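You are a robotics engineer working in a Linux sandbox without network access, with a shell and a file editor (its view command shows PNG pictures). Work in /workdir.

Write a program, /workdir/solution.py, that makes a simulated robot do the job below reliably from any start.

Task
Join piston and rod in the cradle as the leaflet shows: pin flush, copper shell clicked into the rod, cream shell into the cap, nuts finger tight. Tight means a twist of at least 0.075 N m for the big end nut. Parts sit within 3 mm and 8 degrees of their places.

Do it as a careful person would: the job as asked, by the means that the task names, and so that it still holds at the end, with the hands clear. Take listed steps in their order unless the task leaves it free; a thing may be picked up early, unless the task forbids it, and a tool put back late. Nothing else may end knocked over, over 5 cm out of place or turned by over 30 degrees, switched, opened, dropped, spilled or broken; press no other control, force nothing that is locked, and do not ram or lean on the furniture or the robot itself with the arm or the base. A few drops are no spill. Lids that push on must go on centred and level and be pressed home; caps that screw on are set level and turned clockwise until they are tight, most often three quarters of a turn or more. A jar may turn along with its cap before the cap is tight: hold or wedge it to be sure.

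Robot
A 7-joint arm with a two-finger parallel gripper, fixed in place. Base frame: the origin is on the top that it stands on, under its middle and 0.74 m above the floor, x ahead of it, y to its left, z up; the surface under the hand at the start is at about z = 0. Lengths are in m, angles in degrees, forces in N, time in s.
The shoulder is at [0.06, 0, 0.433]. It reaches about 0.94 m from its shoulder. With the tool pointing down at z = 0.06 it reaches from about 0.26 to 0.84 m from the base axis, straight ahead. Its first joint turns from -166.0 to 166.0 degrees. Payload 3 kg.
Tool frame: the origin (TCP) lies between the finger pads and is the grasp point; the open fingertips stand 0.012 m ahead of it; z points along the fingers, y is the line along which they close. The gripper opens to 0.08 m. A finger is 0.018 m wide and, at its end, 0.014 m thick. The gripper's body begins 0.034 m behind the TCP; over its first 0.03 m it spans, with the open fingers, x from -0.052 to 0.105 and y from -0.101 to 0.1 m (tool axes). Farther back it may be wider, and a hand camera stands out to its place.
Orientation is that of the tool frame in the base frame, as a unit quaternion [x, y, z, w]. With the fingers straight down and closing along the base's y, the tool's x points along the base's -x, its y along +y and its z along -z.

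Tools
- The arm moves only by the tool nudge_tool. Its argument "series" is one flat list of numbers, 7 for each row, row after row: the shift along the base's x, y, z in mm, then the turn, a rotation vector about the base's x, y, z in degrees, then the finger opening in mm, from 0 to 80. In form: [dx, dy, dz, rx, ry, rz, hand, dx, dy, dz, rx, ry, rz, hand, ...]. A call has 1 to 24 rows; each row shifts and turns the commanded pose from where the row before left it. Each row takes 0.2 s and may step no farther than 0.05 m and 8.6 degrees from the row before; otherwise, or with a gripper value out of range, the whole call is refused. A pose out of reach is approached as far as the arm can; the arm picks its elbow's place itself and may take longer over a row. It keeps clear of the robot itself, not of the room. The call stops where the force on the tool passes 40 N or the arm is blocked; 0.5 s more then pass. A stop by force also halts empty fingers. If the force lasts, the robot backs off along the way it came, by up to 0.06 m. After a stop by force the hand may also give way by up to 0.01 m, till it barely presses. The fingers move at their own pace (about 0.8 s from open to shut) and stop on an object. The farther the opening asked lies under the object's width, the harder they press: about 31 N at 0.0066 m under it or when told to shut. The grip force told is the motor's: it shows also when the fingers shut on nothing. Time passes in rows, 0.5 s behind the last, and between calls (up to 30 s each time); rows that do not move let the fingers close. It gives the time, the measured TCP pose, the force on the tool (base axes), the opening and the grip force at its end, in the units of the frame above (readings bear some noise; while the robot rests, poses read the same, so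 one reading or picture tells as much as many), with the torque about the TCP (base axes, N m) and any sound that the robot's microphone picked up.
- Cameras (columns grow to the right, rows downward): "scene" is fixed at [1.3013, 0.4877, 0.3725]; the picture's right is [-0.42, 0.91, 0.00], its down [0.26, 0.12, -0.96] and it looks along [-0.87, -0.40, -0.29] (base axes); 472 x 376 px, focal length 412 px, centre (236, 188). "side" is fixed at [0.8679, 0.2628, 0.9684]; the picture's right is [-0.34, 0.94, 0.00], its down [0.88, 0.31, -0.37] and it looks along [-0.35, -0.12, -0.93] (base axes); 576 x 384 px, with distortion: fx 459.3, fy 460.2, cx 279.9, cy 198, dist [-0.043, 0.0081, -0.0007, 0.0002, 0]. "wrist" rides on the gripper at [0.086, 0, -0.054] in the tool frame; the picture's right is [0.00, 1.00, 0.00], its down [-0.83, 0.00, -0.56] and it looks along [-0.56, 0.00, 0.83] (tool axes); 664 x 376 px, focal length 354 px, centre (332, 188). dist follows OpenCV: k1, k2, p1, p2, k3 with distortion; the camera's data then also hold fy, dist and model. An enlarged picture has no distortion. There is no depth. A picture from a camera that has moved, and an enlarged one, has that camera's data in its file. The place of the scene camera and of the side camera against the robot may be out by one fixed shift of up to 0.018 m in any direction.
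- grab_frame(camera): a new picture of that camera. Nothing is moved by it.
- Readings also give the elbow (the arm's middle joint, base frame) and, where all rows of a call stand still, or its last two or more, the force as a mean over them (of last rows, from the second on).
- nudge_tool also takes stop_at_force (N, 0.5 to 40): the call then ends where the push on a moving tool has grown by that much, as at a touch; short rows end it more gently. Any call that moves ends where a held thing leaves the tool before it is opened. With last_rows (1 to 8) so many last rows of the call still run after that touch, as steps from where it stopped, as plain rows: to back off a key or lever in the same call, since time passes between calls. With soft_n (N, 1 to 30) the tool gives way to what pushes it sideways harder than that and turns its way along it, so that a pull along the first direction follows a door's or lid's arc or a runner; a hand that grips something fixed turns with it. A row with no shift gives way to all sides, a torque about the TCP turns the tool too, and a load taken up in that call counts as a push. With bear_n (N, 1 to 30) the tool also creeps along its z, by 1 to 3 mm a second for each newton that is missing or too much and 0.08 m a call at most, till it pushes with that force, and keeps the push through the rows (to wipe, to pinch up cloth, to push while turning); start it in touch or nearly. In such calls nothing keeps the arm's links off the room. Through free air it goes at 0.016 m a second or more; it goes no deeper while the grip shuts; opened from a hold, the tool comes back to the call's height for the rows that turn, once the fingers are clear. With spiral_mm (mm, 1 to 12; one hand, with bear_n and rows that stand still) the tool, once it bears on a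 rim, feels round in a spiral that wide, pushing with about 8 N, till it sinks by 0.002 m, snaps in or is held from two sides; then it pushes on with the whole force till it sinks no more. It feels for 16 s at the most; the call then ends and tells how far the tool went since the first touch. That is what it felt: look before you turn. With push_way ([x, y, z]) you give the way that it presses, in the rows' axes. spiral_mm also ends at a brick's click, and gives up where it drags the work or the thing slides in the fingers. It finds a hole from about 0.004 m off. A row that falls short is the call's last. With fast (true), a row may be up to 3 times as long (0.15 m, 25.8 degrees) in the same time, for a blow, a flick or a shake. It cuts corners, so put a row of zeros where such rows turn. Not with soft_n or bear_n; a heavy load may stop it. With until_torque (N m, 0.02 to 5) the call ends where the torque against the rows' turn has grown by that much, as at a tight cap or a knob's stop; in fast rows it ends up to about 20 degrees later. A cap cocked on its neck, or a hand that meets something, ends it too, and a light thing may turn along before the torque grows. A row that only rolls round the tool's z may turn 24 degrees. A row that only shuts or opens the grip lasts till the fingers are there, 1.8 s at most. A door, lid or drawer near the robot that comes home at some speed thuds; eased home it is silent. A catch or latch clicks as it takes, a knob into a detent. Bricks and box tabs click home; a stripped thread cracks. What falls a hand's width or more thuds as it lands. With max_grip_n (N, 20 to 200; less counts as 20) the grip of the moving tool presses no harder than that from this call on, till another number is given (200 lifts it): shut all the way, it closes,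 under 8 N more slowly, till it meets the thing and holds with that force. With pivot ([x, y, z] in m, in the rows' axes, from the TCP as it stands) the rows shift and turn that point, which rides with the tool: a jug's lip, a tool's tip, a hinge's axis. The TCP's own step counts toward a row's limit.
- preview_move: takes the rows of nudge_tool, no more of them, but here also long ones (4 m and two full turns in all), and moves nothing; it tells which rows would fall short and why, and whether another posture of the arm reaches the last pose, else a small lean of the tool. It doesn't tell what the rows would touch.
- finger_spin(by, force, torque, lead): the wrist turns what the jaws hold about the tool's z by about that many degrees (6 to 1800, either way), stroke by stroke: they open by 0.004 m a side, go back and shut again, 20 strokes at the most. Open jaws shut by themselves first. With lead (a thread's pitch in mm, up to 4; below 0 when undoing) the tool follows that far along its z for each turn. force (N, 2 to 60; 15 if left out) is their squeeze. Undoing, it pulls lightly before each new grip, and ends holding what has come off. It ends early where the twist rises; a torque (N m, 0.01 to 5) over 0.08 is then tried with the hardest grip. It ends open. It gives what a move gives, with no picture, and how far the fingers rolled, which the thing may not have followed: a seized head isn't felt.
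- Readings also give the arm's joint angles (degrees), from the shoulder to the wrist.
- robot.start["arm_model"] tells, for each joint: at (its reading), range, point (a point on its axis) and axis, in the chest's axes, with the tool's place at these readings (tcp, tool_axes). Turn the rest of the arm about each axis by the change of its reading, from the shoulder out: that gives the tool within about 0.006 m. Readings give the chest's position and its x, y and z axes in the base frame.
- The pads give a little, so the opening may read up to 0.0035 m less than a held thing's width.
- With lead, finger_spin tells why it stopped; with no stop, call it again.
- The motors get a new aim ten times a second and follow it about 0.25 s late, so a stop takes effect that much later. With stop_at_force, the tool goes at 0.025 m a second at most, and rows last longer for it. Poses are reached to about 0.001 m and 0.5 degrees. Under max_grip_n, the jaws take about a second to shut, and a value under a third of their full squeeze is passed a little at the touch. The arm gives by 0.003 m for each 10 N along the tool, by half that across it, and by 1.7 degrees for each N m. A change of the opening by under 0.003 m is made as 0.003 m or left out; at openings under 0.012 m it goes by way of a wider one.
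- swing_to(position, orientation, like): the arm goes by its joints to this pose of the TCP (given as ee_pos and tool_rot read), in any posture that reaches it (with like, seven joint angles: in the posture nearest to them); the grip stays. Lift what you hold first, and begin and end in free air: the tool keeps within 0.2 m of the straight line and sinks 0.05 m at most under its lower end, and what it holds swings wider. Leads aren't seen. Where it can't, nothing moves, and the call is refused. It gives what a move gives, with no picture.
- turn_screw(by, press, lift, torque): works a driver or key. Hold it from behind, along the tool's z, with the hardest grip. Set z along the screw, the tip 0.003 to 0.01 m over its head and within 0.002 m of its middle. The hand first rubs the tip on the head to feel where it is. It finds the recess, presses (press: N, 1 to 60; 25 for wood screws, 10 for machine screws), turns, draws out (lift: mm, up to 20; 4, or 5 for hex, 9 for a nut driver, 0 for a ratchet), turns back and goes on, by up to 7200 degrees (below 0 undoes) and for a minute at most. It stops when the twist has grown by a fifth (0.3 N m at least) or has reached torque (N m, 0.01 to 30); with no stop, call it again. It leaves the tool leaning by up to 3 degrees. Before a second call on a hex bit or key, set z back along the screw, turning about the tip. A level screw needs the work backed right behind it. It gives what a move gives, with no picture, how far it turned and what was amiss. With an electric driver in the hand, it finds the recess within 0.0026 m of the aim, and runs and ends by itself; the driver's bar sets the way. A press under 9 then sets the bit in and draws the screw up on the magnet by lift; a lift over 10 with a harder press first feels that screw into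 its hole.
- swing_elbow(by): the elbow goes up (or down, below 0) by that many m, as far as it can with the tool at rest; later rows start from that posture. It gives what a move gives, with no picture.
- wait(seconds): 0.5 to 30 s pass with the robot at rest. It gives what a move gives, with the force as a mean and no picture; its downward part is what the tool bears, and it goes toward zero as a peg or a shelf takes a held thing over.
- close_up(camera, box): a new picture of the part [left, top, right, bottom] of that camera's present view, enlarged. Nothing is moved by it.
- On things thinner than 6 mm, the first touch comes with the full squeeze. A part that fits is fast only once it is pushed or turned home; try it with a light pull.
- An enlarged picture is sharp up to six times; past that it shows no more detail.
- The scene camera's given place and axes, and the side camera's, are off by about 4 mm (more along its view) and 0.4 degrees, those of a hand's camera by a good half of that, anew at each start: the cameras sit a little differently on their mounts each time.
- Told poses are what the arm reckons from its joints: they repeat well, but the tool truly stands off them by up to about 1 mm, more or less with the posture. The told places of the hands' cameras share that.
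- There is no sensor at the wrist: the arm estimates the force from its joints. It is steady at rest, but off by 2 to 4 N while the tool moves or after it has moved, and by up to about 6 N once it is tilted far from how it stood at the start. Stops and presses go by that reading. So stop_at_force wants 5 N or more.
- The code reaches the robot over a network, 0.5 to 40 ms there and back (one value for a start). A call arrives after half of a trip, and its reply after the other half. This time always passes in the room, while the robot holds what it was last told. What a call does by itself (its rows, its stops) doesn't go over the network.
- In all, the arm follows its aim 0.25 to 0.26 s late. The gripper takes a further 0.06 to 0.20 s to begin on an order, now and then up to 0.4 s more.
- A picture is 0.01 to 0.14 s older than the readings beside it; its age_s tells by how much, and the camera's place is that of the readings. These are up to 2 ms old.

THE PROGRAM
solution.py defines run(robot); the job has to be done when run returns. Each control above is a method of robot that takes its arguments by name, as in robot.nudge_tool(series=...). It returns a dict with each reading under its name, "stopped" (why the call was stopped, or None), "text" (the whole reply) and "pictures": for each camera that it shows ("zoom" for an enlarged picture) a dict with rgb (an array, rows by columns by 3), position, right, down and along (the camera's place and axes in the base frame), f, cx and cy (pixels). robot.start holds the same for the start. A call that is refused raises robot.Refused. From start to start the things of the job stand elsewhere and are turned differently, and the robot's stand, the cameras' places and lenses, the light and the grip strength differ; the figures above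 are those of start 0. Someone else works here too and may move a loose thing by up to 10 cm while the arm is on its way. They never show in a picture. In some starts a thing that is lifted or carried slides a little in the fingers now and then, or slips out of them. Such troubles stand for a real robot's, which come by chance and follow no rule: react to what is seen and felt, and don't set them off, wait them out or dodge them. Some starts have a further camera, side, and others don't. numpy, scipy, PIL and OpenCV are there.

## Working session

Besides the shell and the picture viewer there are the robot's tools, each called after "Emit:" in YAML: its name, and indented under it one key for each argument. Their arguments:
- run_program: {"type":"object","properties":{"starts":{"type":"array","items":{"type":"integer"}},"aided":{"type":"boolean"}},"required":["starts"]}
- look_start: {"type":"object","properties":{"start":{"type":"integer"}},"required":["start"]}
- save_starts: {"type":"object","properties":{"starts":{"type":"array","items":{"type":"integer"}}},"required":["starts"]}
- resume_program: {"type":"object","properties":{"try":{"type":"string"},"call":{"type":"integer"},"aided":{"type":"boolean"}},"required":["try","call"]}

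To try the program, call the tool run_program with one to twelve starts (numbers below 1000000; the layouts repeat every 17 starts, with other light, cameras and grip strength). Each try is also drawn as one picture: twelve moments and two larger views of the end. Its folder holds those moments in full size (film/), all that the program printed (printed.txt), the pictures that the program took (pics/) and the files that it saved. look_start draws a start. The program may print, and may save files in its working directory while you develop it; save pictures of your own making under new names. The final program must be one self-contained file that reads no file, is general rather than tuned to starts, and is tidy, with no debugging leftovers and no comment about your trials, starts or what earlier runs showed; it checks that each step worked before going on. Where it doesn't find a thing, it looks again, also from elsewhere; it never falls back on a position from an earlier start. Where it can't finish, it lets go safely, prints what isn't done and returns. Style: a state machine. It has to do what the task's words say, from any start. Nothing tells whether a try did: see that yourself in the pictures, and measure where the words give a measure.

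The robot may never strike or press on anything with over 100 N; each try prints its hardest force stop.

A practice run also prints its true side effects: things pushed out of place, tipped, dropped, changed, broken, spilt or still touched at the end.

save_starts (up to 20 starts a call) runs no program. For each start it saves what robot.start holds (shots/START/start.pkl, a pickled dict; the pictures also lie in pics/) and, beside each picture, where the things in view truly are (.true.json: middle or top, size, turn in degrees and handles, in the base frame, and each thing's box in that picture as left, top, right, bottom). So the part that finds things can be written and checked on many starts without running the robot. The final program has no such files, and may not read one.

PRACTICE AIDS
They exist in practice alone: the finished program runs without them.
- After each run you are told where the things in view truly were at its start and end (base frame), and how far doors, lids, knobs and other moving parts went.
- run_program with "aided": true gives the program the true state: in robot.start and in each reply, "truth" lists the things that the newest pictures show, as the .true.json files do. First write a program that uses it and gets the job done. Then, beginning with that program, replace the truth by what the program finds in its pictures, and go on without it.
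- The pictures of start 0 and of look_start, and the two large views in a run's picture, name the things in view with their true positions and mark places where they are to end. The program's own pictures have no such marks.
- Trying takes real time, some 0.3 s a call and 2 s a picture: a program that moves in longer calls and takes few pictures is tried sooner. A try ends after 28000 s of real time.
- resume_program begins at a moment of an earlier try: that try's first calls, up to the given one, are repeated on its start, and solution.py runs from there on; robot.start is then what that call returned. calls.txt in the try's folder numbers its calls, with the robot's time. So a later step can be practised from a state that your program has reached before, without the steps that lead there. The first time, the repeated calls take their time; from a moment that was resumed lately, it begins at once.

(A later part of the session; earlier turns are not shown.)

```bash
cd /workdir; cat src/g_hand.py; cat src/d_arm.py
```

```text
# ---------------------------------------------------------------------------------- handling

@dataclass
class Plan:
    cost: float
    grasp: Grasp
    pick_posture: np.ndarray
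    path: list                  # poses of the part, from free air to where it is let go
    place_posture: np.ndarray
    tools: list                 # the tool's poses where it takes the part and where it lets go
    outcome: np.ndarray = None  # where a part that is only laid down will come to rest


def cheapest(picks):
    return min((cost for cost, _ in picks.values()), default=np.inf)


def pushes(face):
    """The paths on which the shut fingertips can push along a frame's x up to its origin, and their costs."""
    paths, costs = [], []
    for aside, tilt, roll in product((0, 20, -20, 40, -40), range(28, 81, 4), (0, 180)):
        tool = turn(y=180 - tilt) @ turn(z=roll)
        tips = apply(tool, fingertips(0).corners)
        nose = tips[tips[:, 0].argmax()] * [1, 0, 1]
        paths.append([face @ turn(x=aside) @ shift(x=-back) @ pose(-nose) @ tool for back in (50, 0)])
        costs.append((abs(tilt - 64) + abs(aside)) / 20)
    return paths, costs


class Hand:
    """Picks parts up, carries them and lets them go."""
    STANDOFF = shift(z=-42)
    MAKESHIFTS = ([(10, 0, 0, 0)], [(0, 0, 16, 0), (0, 0, 0, 5)], [(0, 0, 32, 0)],
                  [(0, 0, a, 5) for a in (16, -16, 32, -32)])       # the pads' skew, and their shift aside in mm

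    def __init__(self, arm, bench, sight):
        self.arm, self.bench, self.sight = arm, bench, sight
        self.part = None
        self.plan = None
        self.hold = None        # the held part's pose in the tool's frame
        self.origin = None      # where the held part was taken from
        self.regrets = []       # poses of the tool in plans that failed

    def room(self, tools, opening, touched, without=()):
        """The room (mm) that the hand has at each pose; the fingers may meet the touched parts."""
        bench, tools = self.bench, np.reshape(tools, (-1, 4, 4))
        room = (HAND + WRIST).gap(tools, bench.obstacles(*without)) - 2
        free = room > 0
        tips, things = fingers(opening), bench.things(*touched, *without) + CHOCKS.at(bench.board)
        grazing = np.interp(tips.gap(tools[free], bench.supports()), [-1, -0.1, 0], [0, 3, 30])
        room[free] = np.min([room[free], 2 * tips.gap(tools[free], things) - 2, grazing], 0)
        return room

    def costs(self, paths, openings, touched, without=()):
        """What it costs to take the tool along each path, and the posture at each path's beginning."""
        if not len(paths):
            return np.zeros(0), np.zeros((0, 7))
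        paths, openings = np.array(paths), np.array(openings)
        room, costs, postures = np.full(len(paths), 30.0), np.full(len(paths), np.inf), np.zeros((len(paths), 7))
        for stage, opening in product(range(paths.shape[1])[::-1], set(openings)):
            live = (room > 0) & (openings == opening)
            room[live] = np.minimum(room[live], self.room(paths[live, stage], opening, touched, without))
        live = room > 0
        if live.any():
            arm, obstacles = self.arm.kinematics, self.bench.obstacles(*without)
            q, strain = arm.postures(paths[live, -1], obstacles)
            for stage in range(paths.shape[1] - 1)[::-1]:
                q, reached = arm.solve(paths[live, stage], q, ease=0.02)
                strain = np.where(reached, np.maximum(strain, arm.strain(q)), np.inf)
            costs[live], postures[live] = strain + 3 * np.exp(-room[live] / 4), q
        for T in self.regrets:
            unlike = (paths[:, -1, :3] - T[:3]) / [0.4, 0.4, 0.4, 0.02]
            costs += 3 * np.exp(-(unlike ** 2).sum((1, 2)))
        return costs, postures

    def picks(self, part, grasps):
        """The grasps by which a part can be taken from where it lies, each with its cost and posture."""
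        stages = np.array([self.STANDOFF, shift(z=-20), shift()])
        paths = [part.pose @ grasp.taking @ stages for grasp in grasps]
        costs, postures = self.costs(paths, [grasp.opening for grasp in grasps], [part])
        return {grasp: (cost + grasp.cost, q) for grasp, cost, q in zip(grasps, costs, postures) if np.isfinite(cost)}

    def any_picks(self, part):
        """All picks of a part; where it is hard to get at, those with the pads askew or to one side as well."""
        grasps = part.grasps + part.other_grasps
        picks = self.picks(part, grasps)
        for more, makeshifts in enumerate(self.MAKESHIFTS, 1):
            if cheapest(picks) > 2.5 + more:
                odd = [Grasp(grasp.tool @ shift(x=side * aside), grasp.width, grasp.cost + more, side * np.array(skew))
                       for grasp, (*skew, aside), side in product(grasps, makeshifts, (1, -1)) if grasp.width < 65]
                picks.update(self.picks(part, odd))
        return picks

    def plans(self, part, picks, options, hosts=(), batch=150):
        """Those of the options (grasp, path of the part, cost) that the arm can carry out, the cheap ones first."""
        options = sorted(((cost + picks[grasp][0], grasp, path) for grasp, path, cost in options if grasp in picks),
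                         key=lambda option: option[0])
        for first in range(0, len(options), batch):
            some = options[first:first + batch]
            tools = np.array([np.array(path) @ grasp.tool for _, grasp, path in some])
            tools = np.insert(tools, -1, tools[:, -1] @ self.STANDOFF, 1)       # the hand also has to get away
            costs, postures = self.costs(tools, [grasp.opening for _, grasp, _ in some], hosts, [part])
            ways = np.stack([[picks[grasp][1] for _, grasp, _ in some], postures], 1)
            costs += 0.05 * np.abs(ways[:, 1] - ways[:, 0]).sum(1)
            costs += 25 * self.arm.kinematics.exposure(ways, self.bench.peril)
            plans = [Plan(cost + more, grasp, first, path, last, [part.pose @ grasp.taking, path[-1] @ grasp.tool])
                     for (cost, grasp, path), more, (first, last) in zip(some, costs, ways) if np.isfinite(more)]
            yield from sorted(plans, key=lambda plan: plan.cost)

    def pick(self, part, plan):
        """Take a part by the plan's grasp, after a last look that it is still there, and lift it."""
        arm, grasp = self.arm, plan.grasp
        arm.travel(part.pose @ grasp.taking @ self.STANDOFF, plan.pick_posture, self.bench.obstacles())
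        arm.set_grip(grasp.opening)
        view = arm.picture(part.middle, part.shape.radius + 0.01)
        seen = self.sight.track(part, [view], [part.pose], 3, spread(0.7, 0.7), reach=1, sway=0)
        if seen.agreement < 0.45:
            raise Lost(part, 'has been moved')
        self.origin = moved(part.pose, apply(seen.pose, part.shape.middle) - part.middle + arm.drift(view))
        tool = self.origin @ grasp.taking
        arm.glide(tool @ shift(z=-28))
        if not arm.go(tool, step=2.5, stop_at_force=7) and apart(arm.pose, tool)[0] > 3.5:
            arm.glide(tool @ self.STANDOFF)
            raise Setback(f'the fingers met something on their way to the {part.name}')
        arm.set_grip(0)
        if not -5 < arm.opening - grasp.width < 2.5:
            arm.set_grip(grasp.opening)
            self.withdraw()
            raise Setback(f'the fingers did not get the {part.name}')
        self.part, self.plan, self.hold = part, plan, inverse(arm.pose) @ tool @ inverse(grasp.tool)
        self.hold[1, 3] = inverse(grasp.tool)[1, 3]
        self.feel()
        self.lift()

    def lift(self):
        """Raise the held part straight up until it is free, and then draw it a little back as well."""
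        part, away = self.part, (18 * EZ - 12 * self.arm.pose[:3, 2]) * MM
        ways = [[moved(part.pose, rise * MM * EZ + share * away) for share in (0, 0.5, 1)] for rise in (12, 24, 36, 48)]
        gaps = [part.shape.boxes.gap(way, self.bench.things(part)).min() for way in ways]
        self.move(*ways[np.argmax(np.greater(gaps, 2))][::2])

    def feel(self):
        """Make sure that the fingers still hold the part, and keep track of where it is."""
        part = self.part
        part.pose = self.arm.pose @ self.hold
        if self.arm.opening < self.plan.grasp.width - 5:
            self.part = None
            raise Lost(part, 'has slipped out of the fingers')

    def move(self, *path, **options):
        """Take the held part straight through free air."""
        try:
            self.arm.glide(*[T @ inverse(self.hold) for T in path], **options)
        finally:
            self.feel()

    def push(self, *path, force=6):
        """Take the held part along a path on which it may meet something; returns the mm left to its end."""
        self.arm.go(*[T @ inverse(self.hold) for T in path], step=2.5, stop_at_force=force)
        self.feel()
        return apart(self.part.pose, path[-1])[0]

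    def carry(self, place, posture):
        """Take the held part to a place in free air."""
        bench, load = self.bench, self.part.shape.boxes.at(self.hold)
        try:
            self.arm.travel(place @ inverse(self.hold), posture, bench.obstacles(self.part), load, bench.peril)
        finally:
            self.feel()

    def aim(self, hosts=(), ahead=0.0):
        """Measure how the part sits in the fingers, in one picture with what it is to meet; returns the view."""
        arm, part = self.arm, self.part
        self.feel()
        view = arm.picture(part.middle, part.shape.radius + 0.008 + ahead)
        grip, ray = inverse(self.hold), unit(part.middle - view.eye) * MM
        strays = [moved(arm.pose @ turn(y=a) @ self.hold, ray * k) for a in range(-21, 22, 3) for k in range(-6, 7, 3)]
        doubt = spread([1.5, 0.4, 1.5], [0.5, 3, 0.5])
        seen = self.sight.track(part, [view], strays, 10, doubt, hosts=hosts, about=grip)
        if seen.agreement < 0.4:
            raise Setback(f'the {part.name} has shifted in the fingers')
        self.hold = inverse(arm.pose) @ seen.pose
        self.feel()
        return view

    def cramped(self, place, hosts=()):
        """Whether the hand would hit something with the held part in a place."""
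        return self.room(place @ inverse(self.hold), self.plan.grasp.opening, hosts, [self.part])[0] <= -3

    def landing(self, place, tool):
        """A place for the held part or, if it sits too crooked for that, where it comes with the tool as planned."""
        if not self.cramped(place):
            return place
        return max(tool @ self.hold, self.bench.rested(self.part.shape, tool @ self.hold), key=lambda T: T[2, 3])

    def set_down(self, place):
        """Lower the held part onto the bench and let it go."""
        self.push(moved(place, -EZ * 0.3 * MM), force=5)
        self.release(10)
        self.withdraw()

    def put_back(self):
        """Lay the held part down where it came from or, if there is no way there, right under the hand."""
        place = self.landing(self.origin, self.plan.tools[0])
        try:
            self.carry(moved(place, EZ * 0.03), self.plan.pick_posture)
        except Unreachable:
            place = self.bench.rested(self.part.shape, self.part.pose)
        self.set_down(place)

    def back_off(self):
        """Draw the empty hand back and up from among the things, feeling its way."""
        arm, back = self.arm, self.arm.pose @ shift(z=-25)
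        if arm.pose[2, 3] < 0.3:
            arm.set_grip(arm.opening + 6)
            arm.go(back, step=5, stop_at_force=8)
            arm.go(moved(arm.aim, EZ * 0.06), step=5, stop_at_force=8)

    def release(self, gap):
        self.arm.set_grip(self.plan.grasp.width + gap)
        self.part = None

    def withdraw(self, distance=40):
        self.arm.glide(self.arm.aim @ shift(z=-distance))

    def reach(self, paths, costs, opening, touched):
        """Bring the empty fingers to the beginning of the cheapest of some paths of the tool; returns that path."""
        more, postures = self.costs(paths, [opening] * len(paths), touched)
        best = np.argmin(more + costs + 0.1 * np.abs(postures - self.arm.q).sum(1))
        if not np.isfinite(more[best]):
            raise Setback(f'the fingers cannot get at the {touched[0].name}')
        self.arm.travel(paths[best][0], postures[best], self.bench.obstacles())
        self.arm.set_grip(opening)
        return paths[best]

    def shove(self, face, proud, force, touched):
        """Push a thing that stands some mm proud of a frame along the frame's x, with the shut fingertips."""
        arm, along = self.arm, face[:3, 0] * MM
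        start, home = self.reach(*pushes(face), 0, touched)
        arm.glide(moved(home, -along * (proud + 5)))
        arm.go(moved(home, along), step=2.5, stop_at_force=force)
        arm.glide(start)
        arm.set_grip(60)


# --------------------------------------------------------------------------------------- arm

class Setback(Exception):
    """A step did not work out and has to be looked at again."""


class Unreachable(Setback):
    """The arm has no clear way to a pose."""


class Lost(Setback):
    """A part is not where it was thought to be."""

    def __init__(self, part, how):
        super().__init__(f'the {part.name} {how}')
        self.part = part


class Kinematics:
    """The arm's geometry, for choosing postures before it moves."""
    READY = np.radians([0, 10, 0, 125, 0, 55, -45])
    SWEEP = np.array([1, 1, 1, 1, 0.7, 0.7, 0.3])       # how much room each joint's turn takes

    def __init__(self, start):
        model, chest = start['arm_model'], np.array(start['chest position'])
        self.rest, self.limits = np.radians(model['at']), np.radians(model['range'])
        self.points, self.axes = np.array(model['point']) + chest, unit(np.array(model['axis']))
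        self.tool = pose(np.array(model['tcp']) + chest,
                         Rotation.from_matrix(np.transpose(model['tool_axes'])).as_matrix())
        self.limits = self.limits + np.radians([3, -3])
        self.limits[1, 0] = np.radians(-60)
        self.limits[2] = np.radians([-75, 75])
        self.limits[3, 0] = np.radians(38)
        elbow, wrist = self.points[3], self.points[5]
        along = unit(wrist - elbow)
        across = unit(self.axes[5] - along * (along @ self.axes[5]))
        forearm = pose(wrist, np.c_[np.cross(across, along), across, along])
        self.forearm = Boxes([[-55, 55, -60, 125, -200, 50], [-65, 65, -65, 65, -400, -200]]).at(forearm)

    def chain(self, q):
        """The motion of each link away from the rest posture, for an array of postures."""
        links, T = [], np.eye(4)
        for angles, axis, point in zip((q - self.rest).T, self.axes, self.points):
            K = np.cross(np.eye(3), axis)
            joint = np.tile(np.eye(4), (len(q), 1, 1))
            joint[:, :3, :3] += np.sin(angles)[:, None, None] * K + (1 - np.cos(angles))[:, None, None] * K @ K
            joint[:, :3, 3] = point - joint[:, :3, :3] @ point
            T = T @ joint
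            links.append(T)
        return np.stack(links, 1)

    def tools(self, q):
        return self.chain(np.asarray(q))[:, -1] @ self.tool

    def strain(self, q):
        """How awkward postures are: near a limit, with the elbow aside or the wrist straight."""
        room = np.degrees(np.minimum(q - self.limits[:, 0], self.limits[:, 1] - q))
        return (2 * np.exp(-room / [10, 10, 10, 5, 10, 10, 12]).sum(1) + 0.5 * q[:, 2] ** 2 + 0.05 * q[:, 4] ** 2
                + np.exp(-(q[:, 5] + np.radians(10)).clip(0) / 0.3))

    def solve(self, targets, q, ease=0.15):
        """Postures that reach the targets, starting from q, and which of them do."""
        targets, q = np.reshape(targets, (-1, 4, 4)), np.array(q, float).reshape(-1, 7)
        for round_ in range(45):
            links = self.chain(q)
            tool = links[:, -1] @ self.tool
            spin = Rotation.from_matrix(targets[:, :3, :3] @ tool[:, :3, :3].transpose(0, 2, 1)).as_rotvec()
            error = np.c_[targets[:, :3, 3] - tool[:, :3, 3], 0.3 * spin]
            axes = (links[..., :3, :3] @ self.axes[..., None])[..., 0]
            points = (links[..., :3, :3] @ self.points[..., None])[..., 0] + links[..., :3, 3]
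            J = np.concatenate([np.cross(axes, tool[:, None, :3, 3] - points), 0.3 * axes], 2)
            relief = np.zeros_like(q)
            if round_ < 35:
                base = self.strain(q)
                relief = ease * np.transpose([(base - self.strain(q + 1e-3 * e)) / 1e-3 for e in np.eye(7)])
                relief = relief.clip(-0.2, 0.2)
            rest = error - (relief[:, None] @ J)[:, 0]
            step = relief + (J @ np.linalg.solve(J.transpose(0, 2, 1) @ J + 3e-4 * np.eye(6), rest[..., None]))[..., 0]
            q = np.clip(q + step / np.maximum(np.abs(step).max(1, keepdims=True) / 0.4, 1), *self.limits.T)
        return q, np.linalg.norm(error, axis=1) < 1 * MM

    def postures(self, targets, obstacles):
        """The least awkward clear posture for each target, and its strain (infinite if there is none)."""
        targets = np.reshape(targets, (-1, 4, 4))
        wrists = np.radians([(0, -150), (0, 30), (90, -120), (-90, -120), (90, 0), (-90, 60)])
        seeds = np.tile(self.READY, (len(targets), len(wrists), 1))
        seeds[..., 0] = np.arctan2(targets[:, 1, 3], targets[:, 0, 3] - self.points[0, 0])[:, None]
        seeds[..., [4, 6]] = wrists
        q, reached = self.solve(np.repeat(targets, len(wrists), 0), seeds)
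        reached[reached] = self.clear(q[reached], obstacles, 10)
        strain = np.where(reached, self.strain(q), np.inf).reshape(len(targets), -1)
        best = np.arange(len(targets)), strain.argmin(1)
        return q.reshape(seeds.shape)[best], strain[best]

    def ways_out(self, q, sidesteps):
        """A posture, and others that draw its tool back, lift it, or move it from the shoulder or to the side."""
        tool = self.tools([q])[0]
        outward = unit((tool[:3, 3] - self.points[0]) * [1, 1, 0])
        steps = [*product((0, 50), (0, 50, 100, 160, 230, 320), (0, 45, 90, 160, -80), [0]),
                 *product([0], (0, 50, 100, 160), [0], sidesteps)][1:]
        targets = [moved(tool @ shift(z=-back), (up * EZ + out * outward + aside * np.cross(EZ, outward)) * MM)
                   for back, up, out, aside in steps]
        postures, reached = self.solve(targets, [q] * len(targets), ease=0.03)
        raised = [q - np.radians([0, shoulder, 0, elbow, 0, 0, 0])
                  for shoulder, elbow in product((10, 25, 45), (0, 15, 35))]
        return np.vstack([q, postures[reached], np.clip(raised, *self.limits.T)])

    def exposure(self, ways, peril):
        """The length of the tool's way through each series of postures, weighted by a load's peril along it."""
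        if not (peril and len(ways)):
            return np.zeros(len(ways))
        q = np.linspace(ways[:, :-1], ways[:, 1:], 4)
        places = np.array([self.tools(some.reshape(-1, 7))[:, :3, 3] for some in q]).reshape(*q.shape[:3], 3)
        return (np.linalg.norm(np.diff(places, axis=0), axis=3) * peril((places[1:] + places[:-1]) / 2)).sum((0, 2))

    def effort(self, ways, peril):
        """What it costs to go through each series of postures."""
        return np.linalg.norm(np.diff(ways, axis=1) * self.SWEEP, axis=2).sum(1) + 40 * self.exposure(ways, peril)

    def clear(self, q, obstacles, margin=0):
        """Whether the forearm keeps off the obstacles and the hand off the forearm."""
        if not len(q):
            return np.zeros(0, bool)
        links = self.chain(q)
        hand = np.linalg.inv(links[:, 4]) @ links[:, 6] @ self.tool
        return (self.forearm.gap(links[:, 4], obstacles) > margin) & (HAND.gap(hand, self.forearm) > margin)


class Arm:
    """The robot's moves and pictures, in poses."""

    def __init__(self, robot):
        self.robot = robot
        self.kinematics = Kinematics(robot.start)
        self.lens = robot.start['pictures']['wrist']
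        self.correction = np.eye(4)
        self.grip = 80.0
        self.heard = set()      # the sounds since this was last cleared
        self.read(robot.start)
        self.aim = self.pose

    def read(self, reply):
        self.reply = reply
        self.pose = pose(reply['ee_pos'], Rotation.from_quat(reply['tool_rot']).as_matrix())
        self.q = np.radians(reply['joint angles'])
        self.opening = reply['opening'] / MM
        self.force = np.array(reply['force'])
        self.heard.update(*(re.findall(r'\w+', line) for line in re.findall(r'heard:(.*)', reply['text'])))
        return reply

    def call(self, name, **arguments):
        try:
            return self.read(getattr(self.robot, name)(**arguments))
        except self.robot.Refused as refusal:
            raise Unreachable(f'{name} was refused: {refusal}')

    def go(self, *targets, step=20, slack=6, **options):
        """Move straight through the targets, by step mm a row; returns whether nothing stopped the arm."""
        rows, corners = [], [self.aim, *targets]
        for last, target in zip(corners, targets):
            way = (target[:3, 3] - last[:3, 3]) / MM
            spin = Rotation.from_matrix(target[:3, :3] @ last[:3, :3].T).as_rotvec(degrees=True)
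            count = int(max(np.linalg.norm(way) / step, np.linalg.norm(spin) / 6)) + 1
            rows += [[*way / count, *spin / count, self.grip]] * count
        for first in range(0, len(rows), 24):
            self.call('nudge_tool', series=np.ravel(rows[first:first + 24]).tolist(), **options)
            if self.reply['stopped']:
                break
        arrived = not self.reply['stopped'] and apart(self.pose, targets[-1])[0] < slack
        self.aim = targets[-1] if arrived else self.pose
        if len(targets) == 1 and 'line' in (self.reply['stopped'] or ''):
            along = unit(way + 1e-9)
            self.aim = moved(corners[0], along * (along @ (self.pose - corners[0])[:3, 3]))
        return arrived

    def glide(self, *targets, **options):
        """Move straight through what should be free air."""
        arrived = self.go(*targets, **options)
        if not self.reply['stopped'] and apart(self.pose, targets[-1])[0] > 0.9:
            self.aim = self.pose
            arrived = self.go(targets[-1], **options)
        if not arrived:
            raise Setback(f'the arm was held up: {self.reply["stopped"]}')

    def press(self, target, force):
        """Touch what lies on the way to a target and push it straight down, until it snaps or bears the force."""
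        unloaded = self.force
        self.go(target, step=2, stop_at_force=5)
        for _ in range(16):
            load = self.force - unloaded
            if 'snap' in self.heard or load[2] > force:
                break
            if not self.go(moved(self.aim, np.r_[0.15 * load[:2], -2] * MM), slack=30):
                break

    def set_grip(self, opening, **options):
        self.grip = float(np.clip(opening, 0, 80))
        self.call('nudge_tool', series=[0, 0, 0, 0, 0, 0, self.grip], **options)

    def swing(self, target, q):
        self.call('swing_to', position=target[:3, 3].tolist(), like=np.degrees(q).tolist(),
                  orientation=Rotation.from_matrix(target[:3, :3]).as_quat().tolist())
        arrived = not self.reply['stopped'] and apart(self.pose, target)[0] < 6
        self.aim = target if arrived else self.pose
        if not arrived:
            raise Setback(f'the arm was held up: {self.reply["stopped"]}')

    def ease(self, target, q):
        """Swing in short stages: that keeps the arm close to its way, and too slow to throw a part that slips."""
        for between in np.linspace(self.q, q, int(apart(self.pose, target)[0] / 30) + 2)[1:-1]:
            with suppress(Unreachable):
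                self.swing(self.kinematics.tools([between])[0], between)
        self.swing(target, q)

    def route(self, goal, obstacles, load, peril, rise):
        """A clear way to a goal posture: out, across at least rise m higher, and in again.

        Returns the postures along it, and the room (mm) that it leaves.
        """
        arm = self.kinematics
        body = HAND + WRIST + fingers(self.opening) + load
        ends = arm.tools([self.q, goal])
        end_gaps = body.gaps(ends, obstacles)
        slopes = np.where(end_gaps < -5, 0.6, 0.1)
        exits, entries = (arm.ways_out(q, (-130, -70, 70, 130) if peril else ()) for q in (self.q, goal))
        stops = np.vstack([exits, entries])

        @cache
        def clear(first, second, margin):
            way = np.linspace(stops[first], stops[second], int(np.abs(stops[first] - stops[second]).max() / 0.04) + 2)
            tools = arm.tools(way)
            travelled = np.linalg.norm(tools[:, None, :3, 3] - ends[:, :3, 3], axis=2) / MM
            needed = np.minimum(end_gaps - 1 + slopes * travelled[..., None], margin).min(1)
            between = way[travelled.min(1) > 15]
            return (body.gaps(tools, obstacles) > needed).all() and arm.clear(between, obstacles).all()

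        def leg(first, second):
            return np.linspace(first, second, int(np.ceil(np.abs((second - first) * arm.SWEEP).max() / 0.8)) + 1)[1:]

        heights = arm.tools(stops)[:, 2, 3]
        ways = [(0, out, back, len(exits)) for out in range(len(exits)) for back in range(len(exits), len(stops))
                if min(heights[[out, back]] - ends[:, 2, 3]) > rise]
        order = np.argsort(arm.effort(stops[np.array(ways, int).reshape(-1, 4)], peril), kind='stable')
        for margin in (25, 12, 4):
            begun = (ways[k] for k in order if clear(*ways[k][:2], margin) and clear(*ways[k][2:], margin))
            for rank, way in enumerate(begun):
                if rank % (rank // 100 + 1) == 0 and clear(*way[1:3], margin):      # dear ways are only sampled
                    return [q for a, b in zip(way, way[1:]) for q in leg(stops[a], stops[b])][:-1], margin
        raise Unreachable('there is no clear way for the arm')

    def travel(self, target, goal, obstacles, load=Boxes(), peril=None):
        """Take the tool and its load to a pose and posture without touching anything, if need be by a higher way."""
        for rise in (-1, 0.09, 0.2):
            with suppress(Unreachable):
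                postures, margin = self.route(goal, obstacles, load, peril, rise)
                move = self.ease if peril or margin < 20 else self.swing
                for q in postures:
                    move(self.kinematics.tools([q])[0], q)
                return move(target, goal)
        raise Unreachable('the arm finds no way to its goal')

    def travel_to_best(self, targets, costs, obstacles):
        """Go to the cheapest of some poses that the arm can reach."""
        targets = np.array(targets)
        room = (HAND + WRIST + fingers(self.opening)).gap(targets, obstacles)
        costs = np.where(room > 12, costs + 3 * np.exp(-room / 15), np.inf)
        short = np.argsort(costs)[:min(np.isfinite(costs).sum(), 200)]
        if len(short):
            q, strain = self.kinematics.postures(targets[short], obstacles)
            total = costs[short] + strain + 0.25 * np.abs((q - self.q) * [1, 1, 1, 1, 1, 1, 0.5]).sum(1)
            for k in np.argsort(total)[:min(np.isfinite(total).sum(), 5)]:
                with suppress(Unreachable):
                    return self.travel(targets[short[k]], q[k], obstacles)
        raise Unreachable('the arm cannot get to a place to look from')

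    @property
    def mount(self):
        return MOUNT @ self.correction

    def drift(self, view):
        """How far the tool's told place lies from where a fitted view puts it."""
        return (self.pose - view.pose @ inverse(self.mount))[:3, 3]

    def enlarged(self, box):
        return self.robot.close_up(camera='wrist', box=[int(edge) for edge in box])['pictures']['zoom']

    def view(self, picture):
        view = View(picture, self.correction)
        view.tool = self.pose
        view.hand = fingers(self.opening).grown(0.4).at(inverse(self.mount))
        return view

    def picture(self, middle=None, radius=0.0):
        """A view of the hand camera, enlarged on a sphere if one is given."""
        lens, size = self.lens, np.array(self.lens['rgb'].shape[1::-1])
        if middle is not None:
            local = apply(inverse(self.pose @ self.mount), middle)
            half = size / 2 * max(2 * lens['f'] * radius / max(local[2], 0.02) / size[1], 1 / 6)
            if half[0] < 0.45 * size[0]:
                centre = [lens['cx'], lens['cy']] + lens['f'] * local[:2] / max(local[2], 0.02)
                centre = np.clip(centre, half, size - half)
                return self.view(self.enlarged(np.round(np.r_[centre - half, centre + half])))
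        return self.view(self.robot.grab_frame(camera='wrist')['pictures']['wrist'])

    def mosaic(self):
        """The camera's whole view, put together from its four enlarged quarters."""
        height, width = np.array(self.lens['rgb'].shape[:2]) // 2
        tiles = [[self.enlarged([x, y, x + width, y + height]) for x in (0, width)] for y in (0, height)]
        halves = [stitch(*[np.swapaxes(tile['rgb'], 0, 1) for tile in row]).swapaxes(0, 1) for row in tiles]
        return self.view({**tiles[0][0], 'rgb': stitch(*halves)})

    def camera_at(self, target, distance, heading, dip):
        """The tool's pose that points the camera at a target, along a heading and downward by dip degrees."""
        camera = pose(target) @ turn(z=heading) @ turn(y=90 + dip) @ turn(z=90) @ shift(z=-distance)
        return camera @ inverse(self.mount)
```

```bash
cd /workdir; cat src/f_sight.py; cat dev/r_probe.py; cat dev/harness.py
```

```text
# ------------------------------------------------------------------------------------- sight

@dataclass
class Fit:
    evidence: float
    agreement: float
    pose: np.ndarray
    views: list = ()


class Sight:
    """Finds and measures things with the hand camera."""
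    SLIDING = spread([3, 3, 0.01], [0.01, 0.01, 2])     # the doubt about a thing that can only slide on the board

    def __init__(self, arm, bench):
        self.arm, self.bench = arm, bench

    def heading(self, T):
        return np.degrees(np.arctan2(T[1, 0], T[0, 0]))

    def look_down(self, target):
        """Point the camera at a place from so high up that nothing on the table is in the way."""
        bearing = np.degrees(np.arctan2(target[1], target[0]))
        unknown = STAND + Boxes([[-1000, 1000, -1000, 1000, -100, 290]])
        tools = [self.arm.camera_at(target, 520, bearing, dip) for dip in (65, 75, 85)]
        self.arm.travel_to_best(tools, [1, 0, 0], unknown)

    def fit_cradle(self, T):
        """Fit the cradle to an enlarged picture, near a pose or one of its quarter turns."""
        view = self.arm.picture(apply(T, CRADLE.middle), 0.14)
        guesses = [match(CRADLE, [T @ turn(z=quarter + a) for a in range(-8, 9)], view, 25, 1.5)[0]
                   for quarter in range(0, 360, 90)]
        fits = [self.fit(self.bench.fixture, [view], T, spread([5, 5, 3], [0.3, 0.3, 2]), 2, sway=0) for T in guesses]
        return max(fits, key=lambda fit: fit.agreement)

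    def find_cradle(self):
        """Look down from high up, bearing by bearing, until the cradle shows."""
        arm = self.arm
        arm.glide(moved(arm.pose, EZ * max(0.38 - arm.pose[2, 3], 0)), step=40)
        ahead = np.degrees(np.arctan2(arm.pose[1, 3], arm.pose[0, 3]))
        for reach, bearing in product((0.5, 0.68), sorted(range(-80, 121, 40), key=lambda b: abs(b - ahead))):
            with suppress(Unreachable):
                self.look_down(apply(turn(z=bearing), reach * EX))
                view = arm.picture()
                guesses = [[pose(spot) @ turn(z=a) for a in range(0, 360, 4)] for spot in green_spots(view)]
                rough = [self.fit_cradle(match(CRADLE, turns, view, 70, 3)[0]) for turns in guesses]
                for T in (fit.pose for fit in rough if fit.agreement > 0.5):
                    self.look_down(T[:3, 3])
                    seen = self.fit_cradle(T)
                    if seen.agreement > 0.75:
                        place = pose(seen.pose[:3, 3] * [1, 1, 0]) @ turn(z=self.heading(seen.pose))
                        self.bench.fixture.pose = self.bench.board = place
                        return
        raise Setback('the cradle is nowhere to be seen')

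    def calibrate(self):
        """Measure the cradle from several sides, and with it how the camera sits on the hand."""
        arm, bench = self.arm, self.bench
        target, views = apply(bench.cradle, [0, 0.01, 0.05]), []
        ways = list(product((230, 280), range(0, 360, 20), (45, 60, 75)))
        for k in range(4):
            tools = [arm.camera_at(target, *way) for way in ways]
            costs = [way[0] / 100 + sum(4 * np.exp(-apart(T, view.tool)[1] / 40) for view in views)
                     for way, T in zip(ways, tools)]
            arm.travel_to_best(tools, costs, bench.obstacles())
            views.append(arm.picture(target, 0.11))
        arm.set_grip(30)
        tips = arm.picture(apply(arm.pose, [0.005, 0, 0.003]), 0.02), fingertips(arm.opening)
        arm.set_grip(80)
        arm.correction, bench.fixture.pose = calibrate(bench.cradle, views, *tips)
        if agreement(CRADLE, bench.cradle, views) < 0.65 or agreement(tips[1], np.eye(4), tips[:1]) < 0.35:
            arm.correction = np.eye(4)
            raise Setback('the pictures of the cradle do not agree')
        bench.board = bench.cradle

    def find_leaflet(self):
        """Measure where the leaflet stands, which opens up the strip of table in front of it."""
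        bench = self.bench
        ways = np.array(list(product((500, 420), range(0, 360, 30), (60, 75))))
        costs = 2 * np.abs(np.sin(np.radians(ways[:, 1] - 90) / 2)) - ways[:, 0] / 80
        view = self.look(apply(bench.board, [0, 0.2, 0]), 0.3, ways + [0, self.heading(bench.board), 0], costs)
        places = product(range(-120, 121, 20), range(160, 251, 15), range(-15, 16, 2))
        guesses = match(SHEET, [bench.board @ shift(x, y) @ turn(z=a) for x, y, a in places], view, 12, 2)
        fits = [self.fit(bench.leaflet, [view], T, self.SLIDING, 2, sway=0) for T in guesses[:6]]
        seen = max(fits, key=lambda fit: fit.evidence)
        if seen.agreement > 0.6 and seen.evidence > 70:
            bench.leaflet.pose = seen.pose

    def stand_back(self, x, y, heading, dip):
        """Take the camera high over a place given in the board's frame."""
        arm, bench = self.arm, self.bench
        ways = list(product((290, 330, 380), (0, 180, 30, -30, 150, 210, 90, 270), range(dip, dip - 31, -10)))
        target, ahead = apply(bench.board, [x * MM, y * MM, 0]), self.heading(bench.board) + heading
        tools = [arm.camera_at(target, far, ahead + a, down) for far, a, down in ways]
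        costs = [far / 30 + 4 * abs(np.sin(np.radians(a))) + (dip - down) / 8 for far, a, down in ways]
        arm.travel_to_best(tools, costs, bench.obstacles())

    def retire(self):
        """Take the hand well clear of the work."""
        ways = np.array(list(product((480, 400, 320), range(0, 360, 30), (60, 75))))
        tools = [self.arm.camera_at(self.bench.fixture.middle, *way) for way in ways]
        self.arm.travel_to_best(tools, -ways[:, 0] / 25, self.bench.obstacles())

    def unexplained(self, view):
        """Which edges of a picture lie where parts can be, and belong to nothing that is known."""
        bench, pixels = self.bench, np.argwhere(view.edges)[:, ::-1]
        points = view.on_plane(pixels, bench.ground(view.on_plane(pixels, 0.01))[:, None] + 4 * MM)
        lines = LABEL.at(bench.cradle) + BOARD_EDGES.at(bench.board)
        known = (bench.things() + lines + view.hand.grown(2).at(view.pose)).grown(3)
        x, y, _ = apply(inverse(bench.board), points).T / MM
        return (abs(x) < 590) & (-232 < y) & (y < 260) & ~known.block(view.eye, points)

    def candidates(self, part, view, guesses, radius, count):
        """The likeliest unlike poses of a part, within radius mm of the guesses."""
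        shape, others, unlike = part.shape, self.bench.scenery(part), []
        for T in match(shape, guesses, view, radius, max(1, shape.radius / MM / 20))[:200]:
            if len(unlike) < count and all(apart(T @ twin, other)[1] > 20 for other in unlike for twin in part.twins):
                unlike.append(T)
        poses = [match(shape, T @ wobbles(shape), view, 4, 0.8)[0] for T in unlike]
        poses = [refine(shape, T, [view], spread(4, 6), (1.5, 1, 0.7, 0.4), others, sway=0) for T in poses]
        return sorted(poses, key=lambda T: -evidence(shape, T, [view], others))

    def look(self, middle, radius, ways, costs, earlier=()):
        """A picture of a sphere from one of the ways (distance, heading, dip), unlike the earlier views."""
        tools = [self.arm.camera_at(middle, *way) for way in ways]
        eyes = (tools @ self.arm.mount)[:, :3, 3]
        for view in earlier:
            costs = costs + 6 * np.exp(-(angle(eyes - middle, view.eye - middle) / 40) ** 2)
        self.arm.travel_to_best(tools, costs, self.bench.obstacles())
        return self.arm.picture(middle, radius)

    def look_at(self, part, earlier=()):
        """A picture of a loose part from where least hides it."""
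        near = max(135, 2.3 * part.shape.radius / MM + 30)
        ways = list(product((near, near + 50, near + 120, near + 180), range(0, 360, 20), (40, 56, 72)))
        things = self.bench.supports() + self.bench.things(part)
        points = apply(part.pose, part.shape.corners[::7]) + EZ * 2 * MM
        eyes = [(self.arm.camera_at(part.middle, *way) @ self.arm.mount)[:3, 3] for way in ways]
        costs = np.array([8 * things.block(eye, points).mean() + way[0] / 60 + abs(way[2] - 52) / 50
                          for way, eye in zip(ways, eyes)])
        return self.look(part.middle, part.shape.radius * 1.1 + 0.012, ways, costs, earlier)

    def fit(self, part, views, guess, doubt, reach=1.5, hosts=(), **options):
        """Refine a guess at a part's pose, with its hosts as anchors; returns the evidence, agreement and pose."""
        others, anchors = self.bench.scenery(part, *hosts), [(host.shape, host.pose) for host in hosts]
        reaches = [r for r in (2, 1.5, 1, 0.7, 0.4, 0.25) if r <= reach]
        T = refine(part.shape, guess, views, doubt, reaches, others, anchors, **options)
        scene = part.shape, T, views, others + anchors
        return Fit(evidence(*scene), agreement(*scene), T, views)

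    def track(self, part, views, strays, radius, doubt, reach=1.5, **options):
        """Fit a part where it should be or, if the pictures clearly say so, in one of the stray poses."""
        fits = [self.fit(part, views, match(part.shape, strays, view, radius, 0.5, level=False)[0], doubt, 1, **options)
                for view in views]
        stray = max(fits, key=lambda fit: fit.evidence)
        expected = self.fit(part, views, part.pose, doubt, reach, **options)
        return stray if stray.evidence > expected.evidence + 0.15 * abs(expected.evidence) + 5 else expected

    def measure(self, part):
        """Measure a loose part from two sides; returns the views."""
        bench, shape, others, fits = self.bench, part.shape, self.bench.scenery(part), []
        views = [self.look_at(part)]
        tumbled = pose(EZ * bench.elevation(shape, part.pose)) @ bench.lying(part, part.middle, anyhow=True)
        for T in self.candidates(part, views[0], np.concatenate([part.pose @ wobbles(shape), tumbled]), 15, 4):
            if agreement(shape, T, [views[0]], others) > 0.5 or evidence(shape, T, [views[0]], others) > 60:
                if len(views) == 1:
                    part.pose = T
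                    views.append(self.look_at(part, views))
                ray = unit(apply(T, shape.middle) - views[0].eye) * MM
                depths = [moved(T, ray * k) for k in np.arange(-20, 20, 0.5)]
                for guess in match(shape, depths, views[1], 1, 0.45)[:3:2]:
                    fits.append(self.fit(part, views, guess, spread(2, 4), 1))
        best = max(fits, key=lambda fit: fit.evidence, default=Fit(0, 0, part.pose))
        for _ in range(2 if fits else 0):           # one view leaves the tilt in doubt
            part.pose = best.pose
            best = self.track(part, views, best.pose @ wobbles(shape), 4, spread(2, 4), 1)
        part.pose = best.pose
        if best.agreement < 0.55 or best.evidence < 100 or part.middle[2] < bench.ground(part.middle) + 3 * MM:
            raise Lost(part, 'is not where it seemed to be')
        if shape is SHELL and (max(redness(view, part.pose) for view in views) > 0.5) != (part is bench.copper):
            raise Lost(part, 'was taken for the other shell')
        if shape is not SHELL and bench.buried(part):
            raise Lost(part, 'was taken for a piece of the work')
        part.pose = bench.settled(part)
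        return views

    def examine(self, part, ways, doubt, strays, hosts):
        """Fit a part in the cradle to two pictures, taken from some of the distances, headings and dips."""
        ways, views = np.array(list(product(*ways))) + [0, self.heading(self.bench.cradle), 0], []
        for _ in range(2):
            views.append(self.look(part.middle, part.shape.radius + 0.012, ways, ways[:, 0] / 60, views))
        return self.track(part, views, part.pose @ np.array(strays), 2.5 * doubt[:3].min() / MM + 1, doubt, hosts=hosts)

    def trace_cradle(self, view):
        """Fit the cradle where it was or, if the picture clearly says so, where it may have been slid."""
        old = guess = self.bench.cradle
        for turns, radius, slack in (range(-40, 41, 4), 110, 4), (range(-8, 9), 25, 2), (range(-3, 4), 8, 1):
            guess = match(CRADLE, [guess @ turn(z=a) for a in turns], view, radius, slack)[0]
        fits = [self.fit(self.bench.fixture, [view], T, self.SLIDING, 2, sway=0) for T in (old, guess)]
        return max(fits, key=lambda fit: fit.evidence)

    def follow_cradle(self):
        """Look whether the cradle has been moved; what sits in it has then moved along."""
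        bench, views = self.bench, []
        ways = np.array(list(product((330, 400), range(0, 360, 20), (60, 75))))
        for _ in range(3):
            views.append(self.look(bench.fixture.middle, 0.19, ways, ways[:, 0] / 60, views))
            seen = self.trace_cradle(views[-1])
            if seen.agreement > 0.6:
                if max(apart(bench.cradle, seen.pose)) > 2.5:
                    bench.move_cradle(seen.pose)
                    closer = [(230, 280), range(0, 360, 20), (45, 60)]
                    bench.move_cradle(self.examine(bench.fixture, closer, self.SLIDING, [np.eye(4)], ()).pose)
                return
        raise Setback('the cradle is no longer to be seen')

    def sightings(self, part, views):
        """Where a part may lie, going by some overviews: the likeliest places first, and tilted poses last."""
        shape, tried = part.shape, []
        spots = [(busy, view, view.on_plane(pixel, 0.025)) for view in views
                 for pixel, busy in zip(*busy_spots(view, self.unexplained(view), shape.radius, 4))]
        spots.sort(key=lambda spot: -spot[0])
        for anyhow, count in ((False, 12), (True, 6)):
            found = [(self.candidates(part, view, self.bench.lying(part, spot, anyhow),
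                                      max(0.7 * shape.radius / MM, 14), 1 + 2 * anyhow)[0], [view])
                     for busy, view, spot in spots[:count] if busy > 0.2 * spots[0][0]]
            for T, where in sorted(found, key=lambda pair: -evidence(shape, *pair)):
                middle = apply(T, shape.middle)
                if agreement(shape, T, where) > 0.58 and all(np.linalg.norm(middle - p) > 0.015 for p in tried):
                    tried.append(middle)
                    yield T

    def search(self, part, places):
        """Look closely at each of the places where a part may be; returns whether it was there."""
        for part.pose in places:
            try:
                self.measure(part)
                return True
            except Setback:
                part.pose = None
        return False

    def search_perches(self, part, fall):
        """Look whether a part that fell from some pose has been caught on top of something."""
        bench, perches = self.bench, self.bench.perches(part, fall)
        bench.suspects = sum((part.shape.boxes.at(T) for T in perches), CLUTTER.at(bench.board))
        self.search(part, perches)
        bench.suspects = Boxes()

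    def survey(self):
        """Look the bench over, from ever other places; returns whether all missing parts were found."""
        bench = self.bench
        for first, y, heading, dip in [(-260, -40, 0, 90), (-200, -20, 0, 90), (-320, 20, 90, 65), (-260, -90, 30, 70)]:
            views = []
            for x in range(first, 431, 125):
                with suppress(Unreachable):
                    self.stand_back(x, y, heading, dip)
                    views.append(self.arm.mosaic())
            if all(self.search(part, self.sightings(part, views)) for part in bench.missing()):
                return True
        return False

# practice: probe the window round the measured stud, and park the rod on a prong
MAX_SETBACKS = 24
class Probe(Dev):
    def fit(self):
        task = self.task; key = ('probes', task.part.name)
        if isinstance(task, RunNut) and not self.rounds[key]:
            self.rounds[key] += 1
            hand, planned = self.hand, task.seats()[0]
            hover, goal = self.plan.path[1], moved(self.plan.path[2], planned[:3, 2] * 6 * MM)
            for x, y in [(0, 0), (1.2, 0), (-1.2, 0), (0, -1.2), (0, 1.2)]:
                hand.move(hover); task.aim()
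                offset = planned[:3, :2] @ [x, y] * MM + (task.seats()[0] - planned)[:3, 3]
                hand.move(moved(hover, offset - planned[:3, 2] * 1.5 * MM))
                left = hand.push(moved(goal, offset))
                print('probe', task.part.name, x, y, round(left, 2), (inverse(task.seats()[0]) @ task.part.pose)[:3, 3] / MM, bool(self.arm.reply['stopped']))
            hand.move(hover)
            task.bench.rod.pose = moved(task.bench.rod.pose, (planned - task.seats()[0])[:3, 3])
        return super().fit()
    def park(self):
        b, arm = self.bench, self.arm
        self.task.measure_rod()
        grips = [shift(z=ROD_LENGTH + 29) @ ALONG_BORE @ turn(y=180) @ turn(z=r) for r in (0, 180)]
        rod = b.rod.pose
        _, tool = self.hand.reach([[rod @ g @ shift(z=-40), rod @ g] for g in grips], 0, 32, [b.rod])
        g = inverse(rod) @ tool
        arm.glide(tool); arm.set_grip(0)
        side = 1 if self.arm.robot.n % 2 else -1
        arm.go(rod @ turn(x=6.2) @ g, step=3, stop_at_force=10)
        arm.go(rod @ shift(x=side * 2.6) @ turn(x=6.2) @ g, step=1, stop_at_force=6)
        arm.go(rod @ shift(x=side * 2.6) @ turn(x=4.8) @ g, step=1, stop_at_force=5)
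        arm.set_grip(36); self.hand.withdraw()
        print('rod parked for practice', show=True)
        return self.choose
    def choose(self):
        if self.undone() == self.steps[-1:] and not self.rounds['park']:
            self.rounds['park'] += 1
            return self.park
        return super().choose()
def run(robot):
    try: begin(robot, Probe).run()
    except Exception: print(traceback.format_exc(), show=True)


# ======================= dev harness
import pickle, time, os, sys, traceback
from PIL import Image
np.set_printoptions(precision=2, suppress=True, linewidth=200)
BASE_CALLS = 0
class Proxy:
    def __init__(self, robot, n):
        self._r, self.n, self.start, self.Refused = robot, n, robot.start, robot.Refused
        self.truth = {}
    def __getattr__(self, name):
        def f(**a):
            self.n += 1
            t = time.time()
            r = getattr(self._r, name)(**a)
            if name not in ('close_up', 'grab_frame'):
                ser = np.reshape(a['series'], (-1, 7)) if 'series' in a else None
                opts = {k: v for k, v in a.items() if k not in ('series', 'position', 'orientation', 'like')}
                std = ('clock', 'ee_pos', 'tool_rot', 'force', 'wrist_torque', 'opening', 'grasp_force', 'joint', 'elbow', 'chest', 'truth', 'mean force', 'stops so far')
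                extra = [l for l in r['text'].splitlines() if not l.startswith(std) and l != r['stopped']]
                if VERBOSE and name != 'swing_to' or extra or r['stopped']:
                    print(f' #{self.n} {name}', '' if ser is None else f'{ser[:, :6].sum(0)} g{ser[-1, 6]:.0f}', opts or '',
                      np.array(r['ee_pos']) * 1000, 'F', r['force'], 'T', r['wrist_torque'], f"o{r['opening']*1000:.1f}/{r['grasp_force']}",
                      np.round(r['joint angles']).astype(int).tolist() if name == 'swing_to' else '', (r['stopped'] or '').replace('the force on the tool changed by as much as was asked; the commanded pose now lies on the row', 'FORCE')[:200], extra or '')
            return r
        return f
VERBOSE = False
def draw(view, things):
    im = np.uint8(np.clip(np.exp(view.tone) - 20, 0, 255))
    for k, (shape, T) in enumerate(things):
        pts, _ = view.visible(shape, T, things[:k] + things[k + 1:], count=500)
        for x, y in view.project(apply(T, pts)):
            im[int(round(y)), int(round(x))] = (255, 0, 255) if k else (0, 255, 0)
    return im
_picture = Arm.picture
def picture(self, *a, **k):
    v = _picture(self, *a, **k); v.n = self.robot.n; return v
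Arm.picture = picture
def overlay(self, part, views, T):
    for v in views:
        Image.fromarray(draw(v, [(part.shape, T)] + self.bench.scenery(part))).save(f'ov_{v.n:04d}.jpg', quality=90)
_track = Sight.track
def track(self, part, views, *a, **k):
    f = _track(self, part, views, *a, **k)
    d = inverse(part.pose) @ f.pose
    print(f'  track {part.name} {[v.n for v in views]} {f.agreement:.2f}/{f.evidence:.0f} moved', (apply(d, part.shape.middle) - part.shape.middle) / MM, Rotation.from_matrix(d[:3, :3]).as_rotvec(degrees=True), 'sway', (views[-1].pose - views[-1].nominal)[:3, 3] / MM)
    overlay(self, part, views, f.pose)
    return f
Sight.track = track
_measure = Sight.measure
def measure(self, part):
    before = part.middle
    try: views = _measure(self, part)
    except Setback as e:
        print('  measure failed', e, self.arm.robot.n, apply(inverse(self.bench.cradle), before) / MM); raise
    o = self.bench.scenery(part)
    print(f'  measure {part.name} {[v.n for v in views]} {agreement(part.shape, part.pose, views, o):.2f}/{evidence(part.shape, part.pose, views, o):.0f}', apply(inverse(self.bench.cradle), part.middle) / MM, 'up', part.pose[2, :3], 'moved', (part.middle - before) / MM)
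    overlay(self, part, views, part.pose)
    return views
Sight.measure = measure
_fit_cradle = Sight.fit_cradle
def fit_cradle(self, T):
    f = _fit_cradle(self, T); print('  cradle', self.arm.robot.n, round(f.agreement, 2), f.pose[:3, 3] / MM, round(self.heading(f.pose), 1)); return f
Sight.fit_cradle = fit_cradle
def save(job):
    a = job.arm
    pickle.dump(dict(start={k: v for k, v in a.robot.start.items() if k != 'truth'}, corr=a.correction, aim=a.aim, grip=a.grip, cradle=job.bench.cradle, board=job.bench.board,
        parts=[(p.pose, p.fitted) for p in job.bench.parts], solids=[p.shape.solids if len(p.shape.solids) != len(q.shape.solids) else None for p, q in zip(job.bench.parts, Bench().parts)]), open(f'state_{a.robot.n}.pkl', 'wb'))
    print('== saved', a.robot.n, 't', a.reply['clock'], 'real', round(time.time() - T0), 'cpu', round(time.process_time()))
T0 = time.time()
def begin(robot, cls, path=None):
    if not path:
        return cls(Proxy(robot, 0))
    st = pickle.load(open('/workdir/runs/' + path, 'rb'))
    p = Proxy(robot, int(path.split('_')[-1][:-4])); now = p.start; p.start = st['start']
    job = cls(p); job.arm.read(now); job.arm.correction, job.arm.aim, job.arm.grip, job.bench.fixture.pose = st['corr'], st['aim'], st['grip'], st['cradle']
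    for part, (T, f) in zip(job.bench.parts, st['parts']): part.pose, part.fitted = T, f
    for part, s in zip(job.bench.parts, st['solids']):
        if s: part.shape = Shape(s)
    job.oriented = True; job.bench.board = st.get('board', st['cradle'])
    for part in job.bench.parts: part.engaged = part.fitted
    return job
def from_truth(job, things):
    b = job.bench; nuts = list(b.nuts)
    names = {'slipper piston': b.piston, 'forged rod': b.rod, 'big end cap': b.cap, 'copper rod shell': b.copper, 'cream cap shell': b.cream, 'bright piston pin': b.pin}
    h = job.sight.heading(b.cradle)
    for t in things:
        p = nuts.pop() if t['name'] == 'big end nut' else names.get(t['name'])
        if not p: continue
        R = turn(z=t['yaw']) @ p.rests[0]
        if p is b.rod: R = turn(z=h + (t['yaw'] - h - 83 + 90) % 180 - 90) @ ON_FACE
        if p is b.pin: R = turn(z=h)
        p.pose = pose(t['centre']) @ R @ pose(-p.shape.middle)
class Dev(Job):
    def choose(self):
        if getattr(self, 'saved', None) != self.arm.robot.n: save(self)
        self.saved = self.arm.robot.n
        return super().choose()
    def fetch(self):
        p = self.plan
        print('plan', type(self.task).__name__, self.task.part.name, f'cost {p.cost:.1f} w{p.grasp.width} skew {p.grasp.skew} tilt {tilt_of(p.tools[0]):.0f} > {tilt_of(p.tools[1]):.0f}', np.degrees(p.pick_posture).round(), np.degrees(p.place_posture).round())
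        return super().fetch()
    def recover(self):
        if self.rounds['setbacks'] >= MAX_SETBACKS: return self.leave
        return super().recover()
MAX_SETBACKS = 16
def run(robot):
    try: begin(robot, Dev).run()
    except Exception: print(traceback.format_exc(), show=True)
def why(job, tools, opening, touched, without=()):
    b = job.bench
    obs = dict(table=TABLE.at(b.cradle), board=BOARD.at(b.cradle), stand=STAND, **{n: B.at(b.cradle) for n, B in dict(rails=RAILS, chocks=CHOCKS, fixture=FIXTURE, bolts=BOLTS, leaflet=LEAFLET).items()}, **{p.name: p.shape.boxes.at(p.pose) for p in b.known(*without)})
    for T in tools:
        out = [(bn, n, round(float(g), 1)) for bn, body in dict(hand=HAND, wrist=WRIST, fingers=fingers(opening)).items() for n, B in obs.items()
               if (g := body.gap(T, B)[0]) < 2.5 and not (bn == 'fingers' and (n in [p.name for p in touched] or n in ('table', 'board') and g > -1.5))]
        print('   ', out, job.arm.kinematics.postures(T, b.obstacles(*without))[1])
import builtins
_log = []
def print(*a, show=False):
    open('log.txt', 'a').write(' '.join(map(str, a)) + '\n')
    if show or str(a[0]).startswith(('Setback', 'Not fitted', 'Piston and', 'In doubt')): builtins.print(*a)
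_redness = redness
def redness(v, T):
    r = _redness(v, T); print('  redness', round(float(r), 2)); return r

def wrap(cls, name, after):
    old = getattr(cls, name)
    def new(self, *a, **k):
        r = old(self, *a, **k); after(self, r, *a, **k); return r
    setattr(cls, name, new)
wrap(Arm, 'press', lambda s, r, target, force: print('press', (s.pose - target)[:3, 3] / MM, s.force, s.heard))
wrap(Hand, 'push', lambda s, r, *p, **k: print('push', s.part.name, round(r, 2), round(apart(s.part.pose, p[-1])[1], 1)))
wrap(Step, 'inspect', lambda s, r, *a: print('inspect', s.part.name, *r))
wrap(RunNut, 'spin', lambda s, r, by: print('spin', round(by), (inverse(s.seats()[0]) @ s.arm.pose)[:3, 3] / MM, round(s.roll(s.arm.pose)), round(np.degrees(s.arm.q[6]))))
wrap(RunNut, 'locate', lambda s, r: print('nut at', (inverse(s.seats()[0]) @ s.part.pose)[:3, 3] / MM, round(s.roll(s.part.pose), 1)))
_fit = Sight.fit
def fit(self, part, views, *a, **k):
    f = _fit(self, part, views, *a, **k)
    if part is self.bench.fixture and self.bench.board is not None and len(views) == 1:
        print('  cradle fit', views[0].n, f'{f.agreement:.2f}/{f.evidence:.0f}', np.array(apart(self.bench.cradle, f.pose))); overlay(self, part, views, f.pose)
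    if part is self.bench.leaflet:
        T = inverse(self.bench.board) @ f.pose
        print('  leaflet fit', views[0].n, f'{f.agreement:.2f}/{f.evidence:.0f}', (apply(T, [0, .0965, 0]) / MM)[:2].round(), round(self.heading(T), 1))
    return f
Sight.fit = fit
wrap(Bench, 'move_cradle', lambda s, r, T: print('cradle moved to', T[:3, 3] / MM, round(np.degrees(np.arctan2(T[1, 0], T[0, 0])), 2)))
_refine = refine
def refine(shape, T, views, doubt, reaches, others=(), anchors=(), *a, **k):
    R = _refine(shape, T, views, doubt, reaches, others, anchors, *a, **k)
    if shape is STUD:
        v = views[0]
        print('  stud', v.n, f'{agreement(STUD, R, views, [*others, *anchors]):.2f}', 'from cap', (inverse(T) @ R)[:3, 3] / MM)
        Image.fromarray(draw(v, [(STUD, R), *others, *anchors])).save(f'ov_{v.n:04d}s.jpg', quality=90)
    return R
_nut_aim = RunNut.aim
def nut_aim(self):
    before = self.seats()[0]; _nut_aim(self)
    print('  stud moved', (inverse(before) @ self.seats()[0])[:3, 3] / MM, 'hold', self.hand.hold[:3, 3] / MM, 'roll', round(self.roll(self.arm.pose @ turn(z=-90))))
RunNut.aim = nut_aim
wrap(Hand, 'shove', lambda s, r, face, proud, force, touched: print('shove', touched[0].name, round(proud, 1), force))
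_push = Hand.push
def push(self, *p, **k):
    r = _push(self, *p, **k)
    if self.part.shape is NUT: print('  landed', (inverse(p[-1]) @ self.part.pose)[:3, 3] / MM, 'world', (self.part.pose - p[-1])[:3, 3] / MM)
    return r
Hand.push = push
```

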